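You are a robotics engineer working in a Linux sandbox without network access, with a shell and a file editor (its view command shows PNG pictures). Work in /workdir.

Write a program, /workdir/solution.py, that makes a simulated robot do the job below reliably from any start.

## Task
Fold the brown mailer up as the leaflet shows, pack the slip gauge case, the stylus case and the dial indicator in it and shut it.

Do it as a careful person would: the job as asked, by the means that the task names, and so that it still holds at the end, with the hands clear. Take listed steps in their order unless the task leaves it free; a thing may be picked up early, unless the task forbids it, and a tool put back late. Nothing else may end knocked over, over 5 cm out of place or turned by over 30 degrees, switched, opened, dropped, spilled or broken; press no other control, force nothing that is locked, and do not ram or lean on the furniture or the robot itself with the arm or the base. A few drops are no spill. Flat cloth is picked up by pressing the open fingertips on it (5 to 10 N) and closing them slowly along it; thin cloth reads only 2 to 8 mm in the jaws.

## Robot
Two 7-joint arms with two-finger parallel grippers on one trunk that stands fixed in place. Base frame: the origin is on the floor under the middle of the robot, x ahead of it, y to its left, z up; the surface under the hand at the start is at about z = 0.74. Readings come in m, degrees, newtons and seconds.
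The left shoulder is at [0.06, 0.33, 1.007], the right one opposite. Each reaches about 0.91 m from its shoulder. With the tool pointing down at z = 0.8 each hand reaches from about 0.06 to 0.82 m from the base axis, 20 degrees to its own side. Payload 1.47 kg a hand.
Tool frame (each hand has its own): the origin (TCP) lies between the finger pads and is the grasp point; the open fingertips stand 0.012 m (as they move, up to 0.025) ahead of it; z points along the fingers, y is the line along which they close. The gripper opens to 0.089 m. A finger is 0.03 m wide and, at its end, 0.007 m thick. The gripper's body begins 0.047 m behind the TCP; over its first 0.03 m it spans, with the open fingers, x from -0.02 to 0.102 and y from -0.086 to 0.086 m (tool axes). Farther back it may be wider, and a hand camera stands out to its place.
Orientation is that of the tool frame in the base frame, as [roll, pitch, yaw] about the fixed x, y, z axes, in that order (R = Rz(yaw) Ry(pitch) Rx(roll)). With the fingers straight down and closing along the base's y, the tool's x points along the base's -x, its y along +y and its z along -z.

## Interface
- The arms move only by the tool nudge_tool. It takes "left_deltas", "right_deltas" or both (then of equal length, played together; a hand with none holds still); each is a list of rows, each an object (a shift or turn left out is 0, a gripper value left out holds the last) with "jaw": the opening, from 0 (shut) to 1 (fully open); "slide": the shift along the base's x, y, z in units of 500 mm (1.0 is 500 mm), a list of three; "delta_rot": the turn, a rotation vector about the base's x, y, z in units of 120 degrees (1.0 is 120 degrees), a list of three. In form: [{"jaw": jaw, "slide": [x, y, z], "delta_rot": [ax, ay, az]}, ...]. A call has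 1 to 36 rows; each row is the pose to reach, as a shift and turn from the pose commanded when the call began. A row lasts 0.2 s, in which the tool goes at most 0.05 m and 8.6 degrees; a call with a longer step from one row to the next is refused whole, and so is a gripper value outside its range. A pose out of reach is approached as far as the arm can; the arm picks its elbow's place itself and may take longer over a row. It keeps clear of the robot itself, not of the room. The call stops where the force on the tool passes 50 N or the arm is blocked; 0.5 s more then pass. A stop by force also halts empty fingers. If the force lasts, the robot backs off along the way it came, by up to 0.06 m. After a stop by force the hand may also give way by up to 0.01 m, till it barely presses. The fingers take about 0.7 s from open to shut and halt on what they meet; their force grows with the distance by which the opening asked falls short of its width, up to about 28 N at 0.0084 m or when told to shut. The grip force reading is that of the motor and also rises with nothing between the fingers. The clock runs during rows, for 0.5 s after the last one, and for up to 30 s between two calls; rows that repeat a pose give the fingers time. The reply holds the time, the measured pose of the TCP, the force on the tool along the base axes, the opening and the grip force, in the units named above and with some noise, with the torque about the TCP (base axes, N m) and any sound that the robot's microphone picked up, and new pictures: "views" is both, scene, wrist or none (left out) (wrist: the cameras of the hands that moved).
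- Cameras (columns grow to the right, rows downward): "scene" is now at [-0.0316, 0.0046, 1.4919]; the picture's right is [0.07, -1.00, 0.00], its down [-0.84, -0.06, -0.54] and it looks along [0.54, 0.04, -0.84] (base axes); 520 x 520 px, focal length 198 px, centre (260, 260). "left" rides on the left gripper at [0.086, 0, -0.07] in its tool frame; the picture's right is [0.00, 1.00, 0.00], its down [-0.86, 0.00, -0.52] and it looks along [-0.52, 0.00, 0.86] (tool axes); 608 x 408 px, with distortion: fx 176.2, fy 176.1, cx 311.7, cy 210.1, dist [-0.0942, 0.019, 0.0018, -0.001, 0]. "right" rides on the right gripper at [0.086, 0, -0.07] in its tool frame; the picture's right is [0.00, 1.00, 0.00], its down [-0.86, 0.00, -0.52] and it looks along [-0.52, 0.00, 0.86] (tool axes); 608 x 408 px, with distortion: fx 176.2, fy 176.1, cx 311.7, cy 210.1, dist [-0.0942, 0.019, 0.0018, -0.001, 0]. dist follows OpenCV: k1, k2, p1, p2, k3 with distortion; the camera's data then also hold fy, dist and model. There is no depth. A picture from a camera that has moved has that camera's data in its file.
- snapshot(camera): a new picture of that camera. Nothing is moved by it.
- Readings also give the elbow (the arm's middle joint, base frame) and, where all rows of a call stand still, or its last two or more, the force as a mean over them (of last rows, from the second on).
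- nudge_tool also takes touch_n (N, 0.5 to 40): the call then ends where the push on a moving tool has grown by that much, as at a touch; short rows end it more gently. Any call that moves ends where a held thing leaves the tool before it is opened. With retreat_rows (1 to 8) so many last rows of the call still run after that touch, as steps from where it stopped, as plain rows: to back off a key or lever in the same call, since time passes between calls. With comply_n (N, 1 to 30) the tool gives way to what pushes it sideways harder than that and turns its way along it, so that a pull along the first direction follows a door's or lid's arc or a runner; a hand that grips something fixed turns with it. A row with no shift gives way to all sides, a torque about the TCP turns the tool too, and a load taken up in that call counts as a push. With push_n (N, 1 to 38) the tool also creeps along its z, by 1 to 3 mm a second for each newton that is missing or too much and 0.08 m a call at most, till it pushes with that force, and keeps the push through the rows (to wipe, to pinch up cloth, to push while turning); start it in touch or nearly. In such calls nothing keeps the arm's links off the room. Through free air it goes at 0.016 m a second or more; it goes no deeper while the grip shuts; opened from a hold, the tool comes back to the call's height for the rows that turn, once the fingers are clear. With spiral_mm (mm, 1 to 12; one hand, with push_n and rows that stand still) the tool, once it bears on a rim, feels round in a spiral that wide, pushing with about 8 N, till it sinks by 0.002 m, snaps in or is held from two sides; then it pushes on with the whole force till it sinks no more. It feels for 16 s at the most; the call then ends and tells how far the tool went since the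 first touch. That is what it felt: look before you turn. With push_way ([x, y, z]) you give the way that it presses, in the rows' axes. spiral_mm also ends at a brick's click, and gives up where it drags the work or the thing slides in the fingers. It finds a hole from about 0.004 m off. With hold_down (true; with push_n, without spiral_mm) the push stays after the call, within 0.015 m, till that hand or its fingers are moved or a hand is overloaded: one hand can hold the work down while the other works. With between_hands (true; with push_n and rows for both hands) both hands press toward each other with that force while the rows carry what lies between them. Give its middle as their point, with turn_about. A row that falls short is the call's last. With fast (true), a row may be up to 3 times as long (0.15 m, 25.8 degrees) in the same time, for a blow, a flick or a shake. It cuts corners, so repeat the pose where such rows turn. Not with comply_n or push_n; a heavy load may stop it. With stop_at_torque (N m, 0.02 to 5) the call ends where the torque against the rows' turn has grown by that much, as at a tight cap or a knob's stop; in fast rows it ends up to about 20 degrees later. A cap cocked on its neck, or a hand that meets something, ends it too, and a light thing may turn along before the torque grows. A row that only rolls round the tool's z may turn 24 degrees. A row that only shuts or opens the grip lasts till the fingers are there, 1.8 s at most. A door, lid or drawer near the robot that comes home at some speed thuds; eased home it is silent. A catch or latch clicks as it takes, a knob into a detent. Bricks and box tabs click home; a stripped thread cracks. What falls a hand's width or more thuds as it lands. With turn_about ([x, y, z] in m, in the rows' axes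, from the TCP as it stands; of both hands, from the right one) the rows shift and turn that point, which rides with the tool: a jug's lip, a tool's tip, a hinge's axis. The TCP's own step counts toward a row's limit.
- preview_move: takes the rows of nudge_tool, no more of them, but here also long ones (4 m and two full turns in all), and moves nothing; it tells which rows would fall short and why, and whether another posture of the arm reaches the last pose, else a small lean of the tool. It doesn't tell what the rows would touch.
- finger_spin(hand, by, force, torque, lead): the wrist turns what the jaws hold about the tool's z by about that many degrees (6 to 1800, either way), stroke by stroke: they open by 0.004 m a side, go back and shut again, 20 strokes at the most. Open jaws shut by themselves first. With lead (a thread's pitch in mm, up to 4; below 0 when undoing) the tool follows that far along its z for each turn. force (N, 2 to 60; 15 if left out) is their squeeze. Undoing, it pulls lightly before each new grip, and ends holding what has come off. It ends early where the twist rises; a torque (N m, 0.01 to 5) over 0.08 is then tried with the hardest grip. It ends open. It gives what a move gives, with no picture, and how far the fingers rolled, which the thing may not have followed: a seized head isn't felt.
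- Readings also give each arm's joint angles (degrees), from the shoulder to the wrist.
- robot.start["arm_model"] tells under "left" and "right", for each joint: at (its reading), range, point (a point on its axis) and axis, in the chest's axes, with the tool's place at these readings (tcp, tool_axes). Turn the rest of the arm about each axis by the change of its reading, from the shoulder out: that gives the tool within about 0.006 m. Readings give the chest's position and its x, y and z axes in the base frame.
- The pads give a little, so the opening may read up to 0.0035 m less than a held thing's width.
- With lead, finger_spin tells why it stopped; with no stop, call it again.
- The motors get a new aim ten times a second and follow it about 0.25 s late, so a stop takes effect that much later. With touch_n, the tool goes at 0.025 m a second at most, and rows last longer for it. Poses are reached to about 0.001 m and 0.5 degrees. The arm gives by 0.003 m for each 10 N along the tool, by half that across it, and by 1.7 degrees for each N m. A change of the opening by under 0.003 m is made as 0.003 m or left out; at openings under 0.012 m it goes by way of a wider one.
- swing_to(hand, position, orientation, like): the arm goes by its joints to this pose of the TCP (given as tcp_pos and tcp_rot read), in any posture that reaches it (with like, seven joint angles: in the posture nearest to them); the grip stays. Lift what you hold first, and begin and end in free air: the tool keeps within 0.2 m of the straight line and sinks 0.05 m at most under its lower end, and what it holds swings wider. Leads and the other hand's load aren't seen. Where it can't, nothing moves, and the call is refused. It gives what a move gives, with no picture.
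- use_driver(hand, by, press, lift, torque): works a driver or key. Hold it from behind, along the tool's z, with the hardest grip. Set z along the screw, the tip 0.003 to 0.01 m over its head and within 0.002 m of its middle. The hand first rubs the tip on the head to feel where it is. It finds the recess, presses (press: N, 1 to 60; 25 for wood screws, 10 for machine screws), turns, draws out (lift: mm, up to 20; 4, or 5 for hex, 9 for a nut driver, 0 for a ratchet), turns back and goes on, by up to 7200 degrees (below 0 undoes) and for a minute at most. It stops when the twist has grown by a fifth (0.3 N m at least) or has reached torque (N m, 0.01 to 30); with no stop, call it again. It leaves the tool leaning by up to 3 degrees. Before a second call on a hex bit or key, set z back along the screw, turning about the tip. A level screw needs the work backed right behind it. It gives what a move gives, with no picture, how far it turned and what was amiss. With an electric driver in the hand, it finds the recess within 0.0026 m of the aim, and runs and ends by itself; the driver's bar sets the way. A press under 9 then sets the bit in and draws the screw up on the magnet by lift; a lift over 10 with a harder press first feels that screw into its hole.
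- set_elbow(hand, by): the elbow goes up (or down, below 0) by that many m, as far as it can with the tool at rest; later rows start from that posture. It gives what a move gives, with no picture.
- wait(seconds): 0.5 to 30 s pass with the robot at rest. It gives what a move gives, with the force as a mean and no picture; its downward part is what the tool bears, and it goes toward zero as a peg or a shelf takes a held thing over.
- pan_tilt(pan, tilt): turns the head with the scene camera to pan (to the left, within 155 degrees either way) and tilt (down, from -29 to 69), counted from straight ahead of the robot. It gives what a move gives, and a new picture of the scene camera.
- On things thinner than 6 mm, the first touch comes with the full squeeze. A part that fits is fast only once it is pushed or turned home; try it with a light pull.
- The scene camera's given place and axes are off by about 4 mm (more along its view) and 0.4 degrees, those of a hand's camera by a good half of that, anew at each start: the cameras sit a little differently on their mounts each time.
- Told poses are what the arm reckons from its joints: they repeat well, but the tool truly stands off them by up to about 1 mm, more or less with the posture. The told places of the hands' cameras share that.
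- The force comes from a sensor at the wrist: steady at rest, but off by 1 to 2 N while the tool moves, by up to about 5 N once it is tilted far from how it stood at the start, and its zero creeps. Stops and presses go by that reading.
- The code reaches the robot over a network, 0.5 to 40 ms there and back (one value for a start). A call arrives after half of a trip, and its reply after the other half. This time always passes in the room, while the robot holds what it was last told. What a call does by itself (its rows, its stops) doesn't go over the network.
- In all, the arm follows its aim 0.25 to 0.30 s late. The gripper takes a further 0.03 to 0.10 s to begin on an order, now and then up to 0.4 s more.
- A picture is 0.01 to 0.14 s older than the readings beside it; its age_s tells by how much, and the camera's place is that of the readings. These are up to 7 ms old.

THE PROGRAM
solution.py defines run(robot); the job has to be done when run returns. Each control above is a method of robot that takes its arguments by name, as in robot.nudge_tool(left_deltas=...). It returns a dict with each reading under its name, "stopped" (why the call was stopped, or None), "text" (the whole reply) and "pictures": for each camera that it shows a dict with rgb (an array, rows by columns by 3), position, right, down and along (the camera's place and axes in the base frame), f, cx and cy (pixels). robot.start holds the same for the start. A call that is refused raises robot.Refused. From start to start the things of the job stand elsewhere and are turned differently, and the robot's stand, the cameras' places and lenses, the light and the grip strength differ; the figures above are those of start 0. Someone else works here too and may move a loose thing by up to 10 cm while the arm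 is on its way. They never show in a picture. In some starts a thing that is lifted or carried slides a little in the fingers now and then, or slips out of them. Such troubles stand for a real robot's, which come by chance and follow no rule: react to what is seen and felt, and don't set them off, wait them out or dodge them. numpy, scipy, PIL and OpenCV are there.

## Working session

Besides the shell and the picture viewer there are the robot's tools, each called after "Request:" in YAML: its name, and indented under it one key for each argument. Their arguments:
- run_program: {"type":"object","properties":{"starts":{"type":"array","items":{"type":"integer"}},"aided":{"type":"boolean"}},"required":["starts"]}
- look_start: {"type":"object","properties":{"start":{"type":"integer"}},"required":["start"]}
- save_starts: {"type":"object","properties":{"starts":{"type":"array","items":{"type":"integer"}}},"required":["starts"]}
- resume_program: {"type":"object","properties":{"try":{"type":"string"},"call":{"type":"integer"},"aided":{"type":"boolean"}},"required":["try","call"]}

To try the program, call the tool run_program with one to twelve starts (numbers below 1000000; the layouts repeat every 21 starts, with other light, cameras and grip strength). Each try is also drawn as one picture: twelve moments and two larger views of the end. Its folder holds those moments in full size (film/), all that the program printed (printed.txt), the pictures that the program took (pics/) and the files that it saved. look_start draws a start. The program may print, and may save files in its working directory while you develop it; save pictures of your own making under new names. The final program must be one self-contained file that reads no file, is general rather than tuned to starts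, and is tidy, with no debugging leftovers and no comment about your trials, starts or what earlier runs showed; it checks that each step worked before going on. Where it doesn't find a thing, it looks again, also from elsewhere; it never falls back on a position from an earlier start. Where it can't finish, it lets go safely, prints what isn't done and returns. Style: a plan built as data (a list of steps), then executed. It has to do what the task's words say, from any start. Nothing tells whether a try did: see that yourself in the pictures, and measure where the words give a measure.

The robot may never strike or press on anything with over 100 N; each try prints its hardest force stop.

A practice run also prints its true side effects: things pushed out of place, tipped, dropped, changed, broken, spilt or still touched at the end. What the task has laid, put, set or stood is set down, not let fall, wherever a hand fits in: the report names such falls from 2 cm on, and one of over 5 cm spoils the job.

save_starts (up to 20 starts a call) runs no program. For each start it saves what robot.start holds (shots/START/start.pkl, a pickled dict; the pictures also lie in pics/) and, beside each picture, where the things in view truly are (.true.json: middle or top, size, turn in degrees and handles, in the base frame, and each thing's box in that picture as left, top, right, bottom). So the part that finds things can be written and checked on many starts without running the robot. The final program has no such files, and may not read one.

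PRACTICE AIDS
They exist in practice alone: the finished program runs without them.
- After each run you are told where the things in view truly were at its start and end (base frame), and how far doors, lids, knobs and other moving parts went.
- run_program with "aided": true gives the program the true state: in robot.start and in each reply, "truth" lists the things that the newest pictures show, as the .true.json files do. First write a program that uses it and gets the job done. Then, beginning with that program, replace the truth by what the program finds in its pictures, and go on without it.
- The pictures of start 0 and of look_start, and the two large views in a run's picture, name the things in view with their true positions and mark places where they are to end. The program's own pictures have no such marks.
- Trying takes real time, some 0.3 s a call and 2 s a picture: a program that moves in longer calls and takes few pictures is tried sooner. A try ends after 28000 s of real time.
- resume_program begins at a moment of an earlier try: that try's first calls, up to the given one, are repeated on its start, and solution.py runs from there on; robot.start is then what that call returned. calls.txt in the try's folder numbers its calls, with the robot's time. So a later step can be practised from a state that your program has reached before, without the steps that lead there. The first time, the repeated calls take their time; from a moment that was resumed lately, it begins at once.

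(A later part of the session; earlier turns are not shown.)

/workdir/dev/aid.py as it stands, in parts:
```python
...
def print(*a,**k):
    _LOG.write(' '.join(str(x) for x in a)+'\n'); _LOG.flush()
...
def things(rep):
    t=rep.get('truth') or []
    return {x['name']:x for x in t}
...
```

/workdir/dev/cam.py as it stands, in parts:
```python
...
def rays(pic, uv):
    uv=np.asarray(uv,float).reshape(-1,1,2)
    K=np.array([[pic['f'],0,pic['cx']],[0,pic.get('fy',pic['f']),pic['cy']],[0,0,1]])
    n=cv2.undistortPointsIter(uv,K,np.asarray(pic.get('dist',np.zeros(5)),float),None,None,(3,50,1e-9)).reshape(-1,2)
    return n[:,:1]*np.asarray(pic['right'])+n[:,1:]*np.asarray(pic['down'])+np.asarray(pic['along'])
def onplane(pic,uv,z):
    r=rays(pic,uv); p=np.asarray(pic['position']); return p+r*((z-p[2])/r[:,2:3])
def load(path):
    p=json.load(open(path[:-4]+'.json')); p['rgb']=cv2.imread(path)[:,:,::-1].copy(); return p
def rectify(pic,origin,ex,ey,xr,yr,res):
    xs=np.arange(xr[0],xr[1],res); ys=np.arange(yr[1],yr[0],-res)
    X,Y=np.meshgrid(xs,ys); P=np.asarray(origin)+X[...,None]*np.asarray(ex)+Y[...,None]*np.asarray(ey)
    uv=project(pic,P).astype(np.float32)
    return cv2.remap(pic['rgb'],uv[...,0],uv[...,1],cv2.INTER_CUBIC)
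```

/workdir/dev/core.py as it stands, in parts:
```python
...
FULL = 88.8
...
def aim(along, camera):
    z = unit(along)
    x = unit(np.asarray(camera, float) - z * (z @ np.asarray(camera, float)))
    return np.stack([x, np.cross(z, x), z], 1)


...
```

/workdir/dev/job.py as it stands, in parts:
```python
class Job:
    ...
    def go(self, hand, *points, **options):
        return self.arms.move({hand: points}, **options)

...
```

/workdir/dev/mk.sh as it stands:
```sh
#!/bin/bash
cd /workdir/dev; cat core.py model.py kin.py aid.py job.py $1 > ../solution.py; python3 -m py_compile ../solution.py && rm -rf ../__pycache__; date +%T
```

```bash
cd /workdir; cat dev/mock.py dev/t4.py dev/t3.py dev/e2.py dev/e3.py dev/e4.py dev/e5.py dev/last.sh dev/m.sh; ls runs; cat shots/10/pics/000_scene.true.json | head -c 3000
```

```text
"""kinematic stand-in for the robot: python3 mock.py START"""
import sys,pickle,json,os,numpy as np
from scipy.spatial.transform import Rotation
os.makedirs('/tmp/mock',exist_ok=True); os.chdir('/tmp/mock')
G={}
exec(open('/workdir/solution.py').read(),G)
class Mock:
    class Refused(Exception): pass
    def __init__(s,n):
        s.start=pickle.load(open(f'/workdir/shots/{n}/start.pkl','rb'))
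        t=json.load(open(f'/workdir/shots/{n}/pics/000_scene.true.json')); s.start['truth']=t if isinstance(t,list) else t['things']
        s.K={h:G['Linkage'](s.start,h) for h in('left','right')}
        s.q={h:np.array(s.start[h+'_joint angles']) for h in s.K}; s.w={h:.0888 for h in s.K}; s.t=0; s.hist=[]
    def reply(s):
        r=dict(s.start); r['t']=s.t; r['text']=''; r['pictures']={}
        for h in s.K:
            p,R=s.K[h].forward(s.q[h])[:2]
            r[h+'_tcp_pos']=(p/1000).tolist(); r[h+'_tcp_rot']=Rotation.from_matrix(R).as_euler('xyz',degrees=True).tolist()
            r[h+'_joint angles']=s.q[h].round(1).tolist(); r[h+'_gripper_width']=s.w[h]
        return r
    def nudge_tool(s,left_deltas=None,right_deltas=None,**k):
        for h,rows in(('left',left_deltas),('right',right_deltas)):
            if not rows: continue
            p0,R0=s.K[h].forward(s.q[h])[:2]; assert len(rows)<=36
            for r in rows:
                s.q[h],m=s.K[h].solve(s.q[h],p0+np.array(r['slide'])*500,Rotation.from_rotvec(np.radians(np.array(r['delta_rot'])*120)).as_matrix()@R0,20)
                if 'jaw' in r: s.w[h]=r['jaw']*.0888
                if s.K[h].margin(s.q[h])<1: G['print']('LIMIT',h,s.q[h].round())
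        s.t+=.2*len(left_deltas or right_deltas)+.5
        return s.reply()
    def wait(s,seconds):
        s.t+=seconds; return s.reply()
    def swing_to(s,hand,position,orientation,like=None):
        s.q[hand]=np.array(like); s.t+=4; return s.reply()
if __name__=='__main__':
    G['Job'].locate=lambda j:None if hasattr(j,'o') else j.set_frame(*(G['true_frame'](j.arms.last) if len(sys.argv)<3 else ([480,0,740],-90)))
    G['run'](Mock(int(sys.argv[1]))); print(open('log.txt').read())
import sys; 
exec(open('mock.py').read().split("if __name__")[0])
G['Job'].locate=lambda j:None if hasattr(j,'o') else j.set_frame([501,4,740],-90)
m=Mock(10); m.q={'left':np.array([-89,49,123,160,-109,59,-76.]),'right':np.array([-26,24,28,138,86,80,-33.])}; m.start=m.reply()
try: G['run'](m)
finally: print(open('log.txt').read())
from cam import *
import sys
ims=[]
for n,c in ((10,'left'),(12,'right'),(4,'right'),(18,'left')):
    t={x['name']:x for x in json.load(open(f'../shots/{n}/pics/000_scene.true.json'))['things']}['brown mailer']
    a=np.radians(t['yaw']); ex=np.array([np.cos(a),np.sin(a),0]); ey=np.array([-np.sin(a),np.cos(a),0])
    pic=load(f'../shots/{n}/pics/000_{c}.png')
    ims.append(rectify(pic,[*t['centre'][:2],.743],ex,ey,(-.26,.26),(-.15,.33),.001))
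cv2.imwrite('/tmp/a.png',np.vstack([np.hstack(ims[:2]),np.hstack(ims[2:])])[:,:,::-1])
def run(robot):
    e=Ex(robot); b=e.b; W=e.W; st=e.st
    Rr=frame([0,-0.4,-1],[0,1,0]); X=-30
    Rl=frame([0,0,-1],[0,-1,0]); w=0; off=(-15,0,0)
    b.go(left=[W([-100,-160,200],Rl)],right=[W([150,45,200],frame([0,-0.3,-1],[-1,0,0]),0.0888)])
    b.go(left=[W([X,-160,60],Rl)],right=[W([0,-10,60],Rr,0.0888)])
    b.go(left=[W([X,-150,8],Rl)],right=[W([0,-10,13],Rr,0.0888)],views='wrist')
    b.go(right=[W([0,-10,4],Rr,0.0888)],touch_n=3,step=0.001); st('touch')
    way=(e.M@np.array([0,1.,0])).tolist()
    for N in (7,10,13):
        b.go(right=[(None,None)]*6,push_n=22,hold_down=True,push_way=[0,0,-1]); st('hold')
        e.refit()
        b.go(left=[W([X,-135,8],Rl,w,off)]); b.sync('left')
        b.go(left=[W([X,-129,0.4],Rl,w,off)]); st('near')
        b.go(left=[W([X,-122,0.4],Rl,w,off)],touch_n=2,step=0.001); st('touch')
        b.go(left=[(None,None)]*5,push_n=N,push_way=way); st('push')
        p0=b.cmd['left'][0]
        arc=lambda a:np.array([0,65*(1-np.cos(np.radians(a))),65*np.sin(np.radians(a))])
        a0=0
        for a1 in (12,24,36):
            p0=b.cmd['left'][0]
            b.go(left=[(p0+e.M@(arc(a)-arc(a0))/1000,None) for a in np.linspace(a0,a1,5)[1:]],push_n=N,push_way=way); st('up'); a0=a1
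            if e.ang('front wall')<a1/2: break
        if e.ang('front wall')>20: break
        resync(e,'left',(0,-5,5))
    if e.ang('front wall')>10:
      resync(e,'left',(0,-15,0)); st('rel')
      b.go(left=[W([X,-135,10],Rl,w,off)],step=0.02)
      resync(e,'right',(0,0,20)); b.go(right=[W([0,40,13],Rr,0.0888)]); b.go(right=[(None,None)]*8,push_n=25,hold_down=True,push_way=[0,0,-1]); st('hold')
      Rl=frame([0,0.5,-1],[0,-1,0])
      b.go(left=[W([X,-135,16],Rl,w,off)],step=0.02)
      for ang in (60,90,110,130,150):
        t=np.radians(ang); r=40 if ang>60 else 19
        z=r*np.sin(t); y=-61.5-r*np.cos(t)-3
        if ang>=130: z=25; y=-61.5+(25 if ang==130 else 48)
        b.go(left=[W([X,y,z],Rl,w,off)],step=0.008); st(str(ang))
        b.go(left=[W([X,-135,z],Rl,w,off)],step=0.02); st('rel')
      b.last=robot.wait(seconds=5); st('later')
    resync(e,'left',(0,-10,60)); resync(e,'right',(0,0,100))
    b.go(left=[(None,None)],views='both'); st('end')
def run(robot):
    j=Job(robot)
    j.slide_to([470,0,740],-90)
    j.back_wall()
def run(robot):
    j=Job(robot)
    j.front_wall()
    j.bring([510,0,740],-90)
    j.back_wall()
def run(robot):
    j=Job(robot)
    j.set_frame([504.5,4.2,740],-90); st(j,'x')
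    j.shut()
#!/bin/bash
cd /workdir; d=$(ls -d runs/* | tail -1); echo $d; date +%T; f=$(find $d -name log.txt); head -${1:-200} $f | cut -c1-${2:-260}
#!/bin/bash
cd /workdir/dev; python3 mock.py "$@" 2>&1 | grep -E "q\[|SHORT|LIMIT|SWING|Error|line" | sed -E 's/F\([^)]*\)//g; s/B\(.*//' | cut -c1-170 | head -24
002_start0
003_start17
004_start17
005_start10
006_start10
007_start10
008_start10
009_start10
010_start10
011_start10
012_start10
013_start10
014_start10
015_start10
016_start10
017_start10
018_start10
019_start10
020_start10
021_start10
022_start10
023_start10
024_start10
025_start10
026_start10
027_start10
028_start10
029_start10
030_start10
031_start10
032_start10
033_start10
034_start10
035_start10
036_start10
037_start10
{"time_s": 0.0, "things": [{"name": "brown mailer", "centre": [0.538, 0.05, 0.741], "size": [0.196, 0.123, 0.003], "yaw": -105.0, "tilt": 0, "foot_top_z": [0.74, 0.743], "box": [223, 240, 271, 269]}, {"name": "slip gauge case", "centre": [0.395, -0.307, 0.749], "size": [0.085, 0.044, 0.018], "yaw": 161.0, "tilt": 0, "foot_top_z": [0.74, 0.758], "box": [324, 268, 338, 288]}, {"name": "brown mailer inside", "top": [0.542, 0.049, 0.743], "size": [0.152, 0.096], "yaw": -105.0}, {"name": "stylus case", "centre": [0.561, -0.338, 0.748], "size": [0.075, 0.03, 0.017], "yaw": 43.0, "tilt": 0, "foot_top_z": [0.74, 0.757], "box": [321, 240, 338, 254]}, {"name": "dial indicator", "centre": [0.404, 0.35, 0.748], "size": [0.045, 0.073, 0.017], "yaw": 21.0, "tilt": 0, "foot_top_z": [0.74, 0.757], "box": [166, 275, 185, 286]}, {"name": "brown mailer right inner wall", "centre": [0.485, -0.145, 0.741], "handles": [[0.479, -0.168, 0.741]], "moves": "turns", "axis": [-0.97, 0.26, 0.0], "pivot": [0.494, -0.114, 0.741], "now": 0.0, "shut_open": [90.0, 0.0], "box":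 [281, 251, 299, 274]}, {"name": "brown mailer right wall top", "centre": [0.494, -0.111, 0.741], "moves": "turns", "axis": [-0.97, 0.26, 0.0], "pivot": [0.495, -0.107, 0.741], "now": 0.0, "shut_open": [90.0, 0.0], "box": [280, 250, 286, 271]}, {"name": "brown mailer front wall", "centre": [0.447, 0.075, 0.741], "moves": "turns", "axis": [0.26, 0.97, 0.0], "pivot": [0.478, 0.066, 0.741], "now": 0.0, "shut_open": [90.0, 0.0], "box": [218, 260, 264, 281]}, {"name": "brown mailer left front ear", "centre": [0.48, 0.193, 0.741], "handles": [[0.489, 0.213, 0.741]], "moves": "turns", "axis": [0.97, -0.26, 0.0], "pivot": [0.471, 0.167, 0.741], "now": -0.0, "shut_open": [90.0, 0.0], "box": [208, 258, 223, 271]}, {"name": "brown mailer right outer wall", "centre": [0.504, -0.076, 0.741], "moves": "turns", "axis": [-0.97, 0.26, 0.0], "pivot": [0.512, -0.045, 0.741], "now": 0.0, "shut_open": [90.0, 0.0], "box": [265, 247, 284, 272]}, {"name": "brown mailer right front ear", "centre": [0.416, -0.044, 0.741], "handles": [[0.415, -0.066, 0.741]], "moves": "turns", "axis": [-0.97, 0.26, 0.0], "pivot": [0.422, -0.017, 0.741], "now": -0.0, "shut_open": [90.0, 0.0], "box": [261, 269, 277, 282]}, {"name": "brown mailer left outer wall", "centre": [0.572, 0.177, 0.741], "moves": "turns", "axis": [0.97, -0.26, 0.0], "pivot": [0.563, 0.145, 0.741], "now": 0.0, "shut_open": [90.0, 0.0], "box": [209, 237, 231, 260]}, {"name": "brown mailer left wall top", "centre": [0.581, 0.211, 0.741], "moves": "turns", "axis": [0.97, -0.26, 0.0], "pivot": [0.58, 0.208, 0.741], "now": 0.0, "shut_open": [90.0, 0.0]}, {"name": "brown mailer right back ear", "centre": [0.595, -0.092, 0.741], "handles": [[0.586, -0.112, 0.741]], "moves": "turns", "axis": [-0.97, 0.26, 0.0], "pivot": [0.605, -0.066, 0.741], "now":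 0.0, "shut_open": [90.0, 0.0], "box": [270, 237, 284, 249]}, {"name": "brown mailer left inner wall", "centre": [0.59, 0.246, 0.741], "hand
```

View /workdir/start0/pics/000_scene.png

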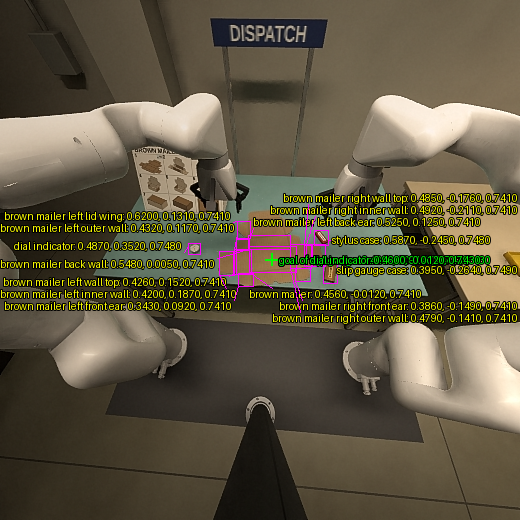

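```bash
cd /workdir/dev; cat > plan.py <<'EOF'
from cam import *
import sys
ims=[]
for n in range(20):
    th={}
    for c in ('scene','left','right'):
        for x in json.load(open(f'../shots/{n}/pics/000_{c}.true.json'))['things']: th[x['name']]=x
    print(n,[(k,v.get('centre'),v.get('yaw'),v.get('size')) for k,v in th.items() if not k.startswith('brown mailer ')])
    pic=load(f'../shots/{n}/pics/000_scene.png')
    im=rectify(pic,[0,0,.74],[0,-1,0],[1,0,0],(-.7,.7),(.15,1.1),.0035)
    cv2.putText(im,str(n),(5,20),0,.7,(255,255,0),2)
    ims.append(im)
cv2.imwrite('/tmp/a.png',np.vstack([np.hstack(ims[i:i+4]) for i in range(0,20,4)])[:,:,::-1])
EOF
python3 plan.py | sed 's/brown mailer/M/; s/slip gauge case/G/; s/stylus case/S/; s/dial indicator/D/' | cut -c1-420
```

```text
0 [('M', [0.456, -0.012, 0.741], -80.0, [0.196, 0.123, 0.003]), ('G', [0.395, -0.264, 0.749], -12.0, [0.085, 0.044, 0.018]), ('S', [0.587, -0.245, 0.748], 27.0, [0.075, 0.03, 0.017]), ('D', [0.487, 0.352, 0.748], 144.0, [0.045, 0.073, 0.017])]
1 [('M', [0.583, -0.014, 0.741], -20.0, [0.196, 0.123, 0.003]), ('G', [0.483, -0.229, 0.749], 106.0, [0.085, 0.044, 0.018]), ('S', [0.623, -0.306, 0.748], 90.0, [0.075, 0.03, 0.017]), ('D', [0.478, 0.34, 0.748], -24.0, [0.045, 0.073, 0.017])]
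2 [('M', [0.531, -0.12, 0.741], -57.0, [0.196, 0.123, 0.003]), ('G', [0.764, -0.301, 0.749], 99.0, [0.085, 0.044, 0.018]), ('S', [0.611, -0.393, 0.748], 36.0, [0.075, 0.03, 0.017]), ('D', [0.665, 0.35, 0.748], -178.0, [0.045, 0.073, 0.017])]
3 [('M', [0.568, -0.117, 0.741], -140.0, [0.196, 0.123, 0.003]), ('G', [0.354, -0.309, 0.749], 143.0, [0.085, 0.044, 0.018]), ('S', [0.469, -0.378, 0.748], 73.0, [0.075, 0.03, 0.017]), ('D', [0.4, 0.201, 0.748], 48.0, [0.045, 0.073, 0.017])]
4 [('M', [0.517, 0.112, 0.741], 45.0, [0.196, 0.123, 0.003]), ('G', [0.506, -0.218, 0.749], 51.0, [0.085, 0.044, 0.018]), ('S', [0.638, -0.21, 0.748], 12.0, [0.075, 0.03, 0.017]), ('D', [0.465, 0.409, 0.748], 56.0, [0.045, 0.073, 0.017])]
5 [('M', [0.533, 0.061, 0.741], -72.0, [0.196, 0.123, 0.003]), ('G', [0.455, -0.161, 0.749], -162.0, [0.085, 0.044, 0.018]), ('S', [0.38, -0.051, 0.748], -154.0, [0.075, 0.03, 0.017]), ('D', [0.654, 0.423, 0.748], 61.0, [0.045, 0.073, 0.017])]
6 [('M', [0.475, -0.025, 0.741], -41.0, [0.196, 0.123, 0.003]), ('G', [0.553, -0.343, 0.749], 88.0, [0.085, 0.044, 0.018]), ('S', [0.404, -0.259, 0.748], 49.0, [0.075, 0.03, 0.017]), ('D', [0.562, 0.285, 0.748], 18.0, [0.045, 0.073, 0.017])]
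7 [('M', [0.46, 0.044, 0.741], -85.0, [0.196, 0.123, 0.003]), ('G', [0.461, -0.33, 0.749], 128.0, [0.085, 0.044, 0.018]), ('S', [0.682, -0.268, 0.748], -74.0, [0.075, 0.03, 0.017]), ('D', [0.582, 0.28, 0.748], 108.0, [0.045, 0.073, 0.017])]
8 [('M', [0.46, 0.08, 0.741], -57.0, [0.196, 0.123, 0.003]), ('G', [0.344, -0.241, 0.749], 14.0, [0.085, 0.044, 0.018]), ('S', [0.541, -0.206, 0.748], 148.0, [0.075, 0.03, 0.017]), ('D', [0.421, 0.407, 0.748], 74.0, [0.045, 0.073, 0.017])]
9 [('M', [0.468, -0.032, 0.741], -106.0, [0.196, 0.123, 0.003]), ('G', [0.486, -0.341, 0.749], -47.0, [0.085, 0.044, 0.018]), ('S', [0.707, -0.271, 0.748], -86.0, [0.075, 0.03, 0.017]), ('D', [0.556, 0.395, 0.748], 161.0, [0.045, 0.073, 0.017])]
10 [('M', [0.538, 0.05, 0.741], -105.0, [0.196, 0.123, 0.003]), ('G', [0.395, -0.307, 0.749], 161.0, [0.085, 0.044, 0.018]), ('S', [0.561, -0.338, 0.748], 43.0, [0.075, 0.03, 0.017]), ('D', [0.404, 0.35, 0.748], 21.0, [0.045, 0.073, 0.017])]
11 [('M', [0.482, -0.116, 0.741], -82.0, [0.196, 0.123, 0.003]), ('G', [0.65, -0.44, 0.749], 90.0, [0.085, 0.044, 0.018]), ('S', [0.662, -0.304, 0.748], 13.0, [0.075, 0.03, 0.017]), ('D', [0.615, 0.178, 0.748], 77.0, [0.045, 0.073, 0.017])]
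12 [('M', [0.588, 0.067, 0.741], 100.0, [0.196, 0.123, 0.003]), ('G', [0.625, -0.296, 0.749], 166.0, [0.085, 0.044, 0.018]), ('S', [0.482, -0.221, 0.748], 147.0, [0.075, 0.03, 0.017]), ('D', [0.559, 0.422, 0.748], 74.0, [0.045, 0.073, 0.017])]
13 [('M', [0.443, -0.08, 0.741], -112.0, [0.196, 0.123, 0.003]), ('G', [0.448, -0.427, 0.749], 70.0, [0.085, 0.044, 0.018]), ('S', [0.651, -0.335, 0.748], 172.0, [0.075, 0.03, 0.017]), ('D', [0.432, 0.229, 0.748], -171.0, [0.045, 0.073, 0.017])]
14 [('M', [0.484, 0.007, 0.741], -98.0, [0.196, 0.123, 0.003]), ('G', [0.777, -0.346, 0.749], -138.0, [0.085, 0.044, 0.018]), ('S', [0.447, -0.288, 0.748], -54.0, [0.075, 0.03, 0.017]), ('D', [0.523, 0.336, 0.748], -25.0, [0.045, 0.073, 0.017])]
15 [('M', [0.513, -0.21, 0.741], -37.0, [0.196, 0.123, 0.003]), ('G', [0.39, -0.479, 0.749], 18.0, [0.085, 0.044, 0.018]), ('S', [0.513, -0.457, 0.748], -119.0, [0.075, 0.03, 0.017]), ('D', [0.588, 0.229, 0.748], 53.0, [0.045, 0.073, 0.017])]
16 [('M', [0.472, -0.034, 0.741], -62.0, [0.196, 0.123, 0.003]), ('G', [0.474, -0.425, 0.749], -122.0, [0.085, 0.044, 0.018]), ('S', [0.718, -0.181, 0.748], -82.0, [0.075, 0.03, 0.017]), ('D', [0.566, 0.279, 0.748], -180.0, [0.045, 0.073, 0.017])]
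17 [('M', [0.558, -0.029, 0.741], -78.0, [0.196, 0.123, 0.003]), ('G', [0.476, -0.322, 0.749], 85.0, [0.085, 0.044, 0.018]), ('S', [0.712, -0.361, 0.748], -52.0, [0.075, 0.03, 0.017]), ('D', [0.614, 0.32, 0.748], 42.0, [0.045, 0.073, 0.017])]
18 [('M', [0.676, 0.031, 0.741], 91.0, [0.196, 0.123, 0.003]), ('G', [0.567, -0.349, 0.749], -31.0, [0.085, 0.044, 0.018]), ('S', [0.521, -0.255, 0.748], -136.0, [0.075, 0.03, 0.017]), ('D', [0.644, 0.37, 0.748], 126.0, [0.045, 0.073, 0.017])]
19 [('M', [0.468, 0.047, 0.741], -113.0, [0.196, 0.123, 0.003]), ('G', [0.515, -0.344, 0.749], -144.0, [0.085, 0.044, 0.018]), ('S', [0.626, -0.238, 0.748], -114.0, [0.075, 0.03, 0.017]), ('D', [0.599, 0.403, 0.748], 37.0, [0.045, 0.073, 0.017])]
```

View /tmp/a.png

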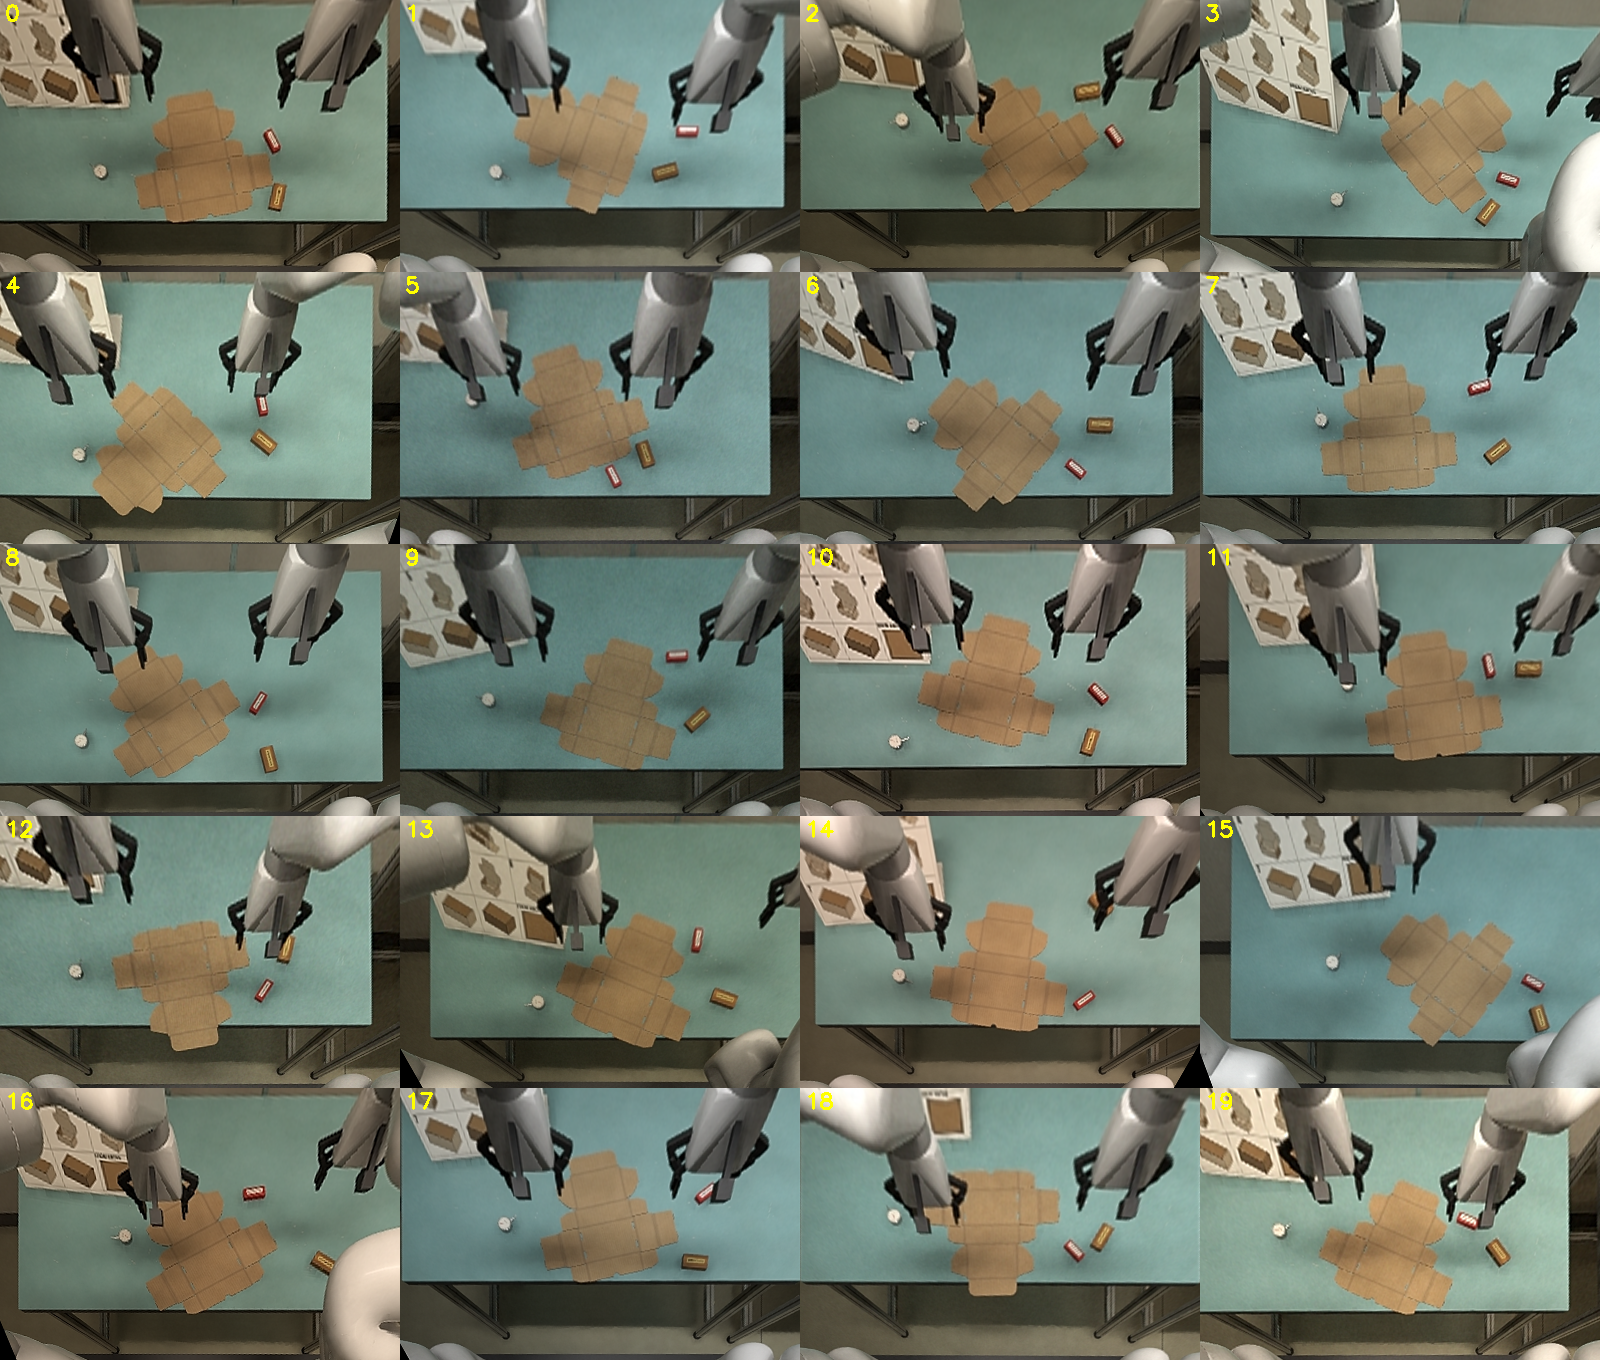

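```bash
cd /workdir/dev; python3 -c "
import cv2,numpy as np
a=[cv2.imread(f'../shots/{n}/pics/000_{c}.png') for n in (13,3) for c in ('left','right')]
im=np.vstack([np.hstack(a[:2]),np.hstack(a[2:])]); cv2.imwrite('/tmp/a.png',cv2.resize(im,None,fx=1.3,fy=1.3,interpolation=cv2.INTER_CUBIC))"; cat ../shots/13/pics/000_left.json
```

```text
{"position": [0.3766, 0.0447, 1.0486], "right": [-0.003, 1.0, 0.0043], "down": [0.8546, 0.0003, 0.5192], "along": [0.5192, 0.0052, -0.8546], "f": 176.2, "cx": 311.7, "cy": 210.1, "fy": 176.1, "dist": [-0.0942, 0.019, 0.0018, -0.001, 0], "model": "radial", "age_s": 0.038}
```

View /tmp/a.png

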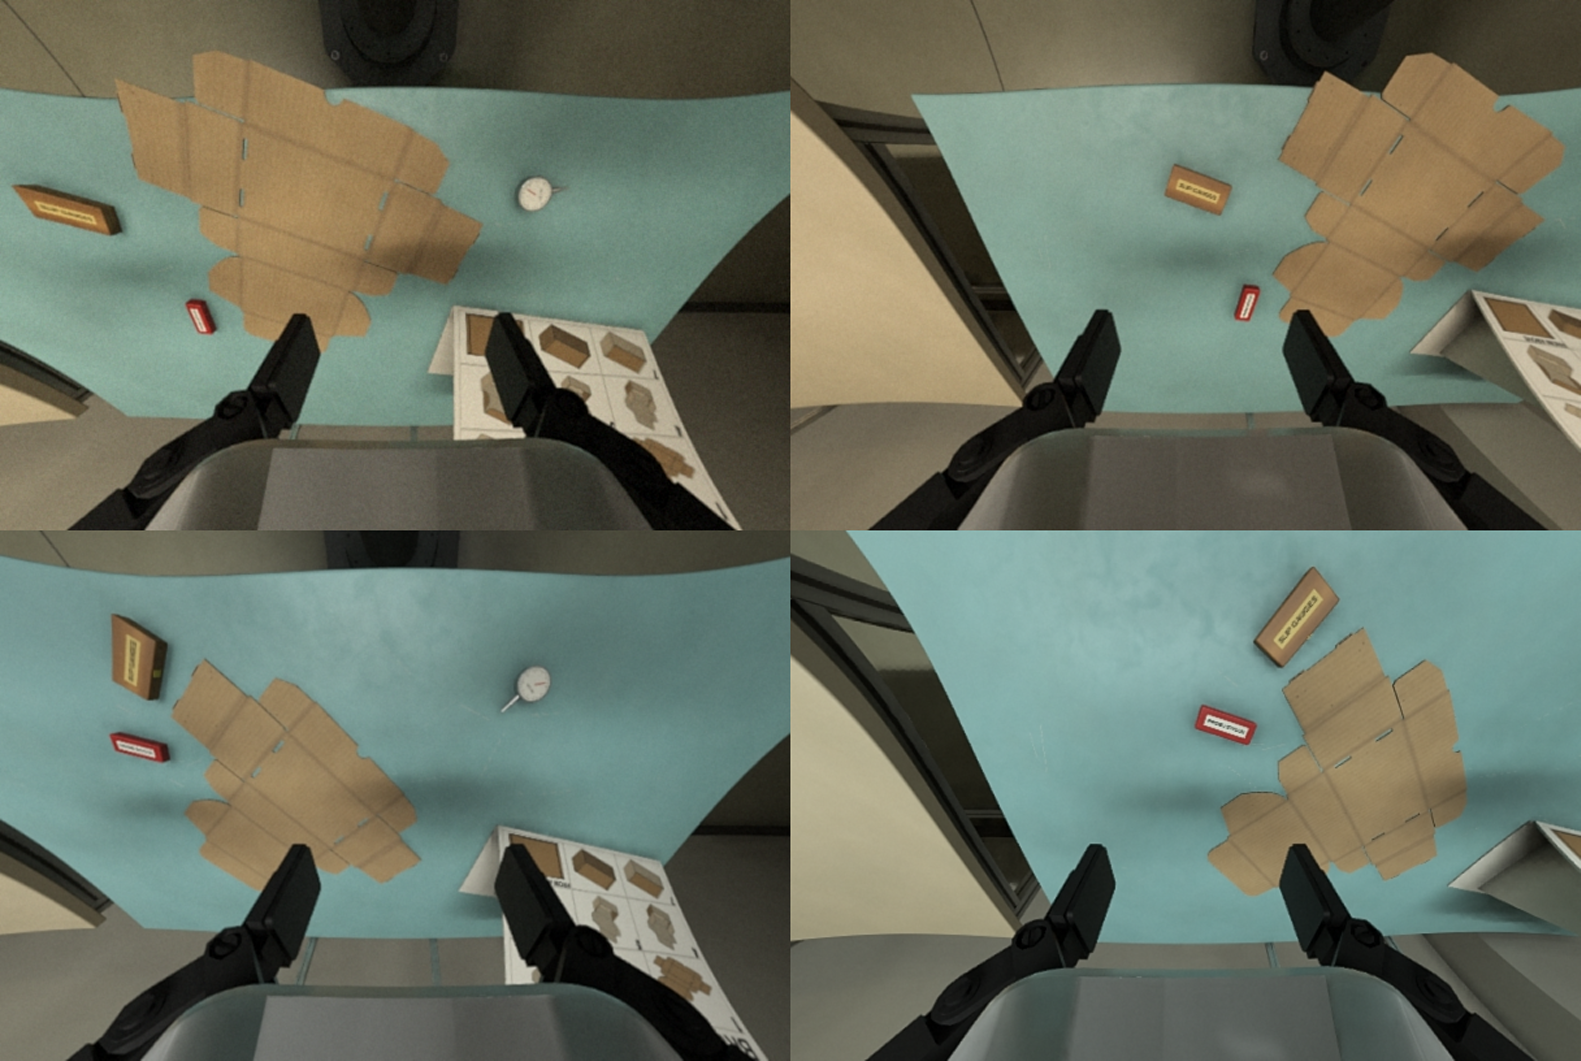

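```bash
cd /workdir/dev; cat > t6.py <<'EOF'
from cam import *
L=load('../shots/13/pics/000_left.png'); R=load('../shots/13/pics/000_right.png'); S=load('../shots/13/pics/000_scene.png')
print(onplane(L,np.array([[455,307],[428,373],[645,330]])/1.3,.74))
print(onplane(R,np.array([[1474-790.4,291],[1411-790.4,353]])/1.3,.74))
im=cv2.resize(S['rgb'][100:300,80:280],None,fx=5,fy=5,interpolation=cv2.INTER_CUBIC); cv2.imwrite('/tmp/a.png',im[:,:,::-1])
# slope of the front right edge: plane through left camera and two image points, likewise for the right camera
def plane(p,uv): r=rays(p,np.array(uv)/1.3); return np.cross(r[0],r[1])
d=np.cross(plane(L,[[455,307],[454,438]]),plane(R,[[1474-790.4,291],[1580-790.4,448]])); print(d/np.linalg.norm(d))
EOF
python3 t6.py
cat > e6.py <<'EOF'
def run(robot):
    j=Job(robot); a=j.arms
    th=things(robot.start)
    R=aim([0,0,-1],[-1,0,0])
    for h,names in(('right',('slip gauge case','stylus case')),('left',('dial indicator',))):
        for n in names:
            if n not in th: continue
            c=np.array(th[n]['centre'])*1000
            for z in (140,70):
                j.go(h,(c+[10,0,z],R,FULL),views='wrist')
            j.go(h,(c+[10,0,250],R,FULL))
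    print(a.last['t'],time.time()-_T0)
EOF
./mk.sh e6.py
```

```text
[[0.6332402  0.13376585 0.74      ]
 [0.82077055 0.09752279 0.74      ]
 [0.70266607 0.55271458 0.74      ]]
[[0.62886107 0.14599795 0.74      ]
 [0.81553185 0.10349228 0.74      ]]
[ 0.50323971 -0.09671652  0.85871748]
11:19:29
```

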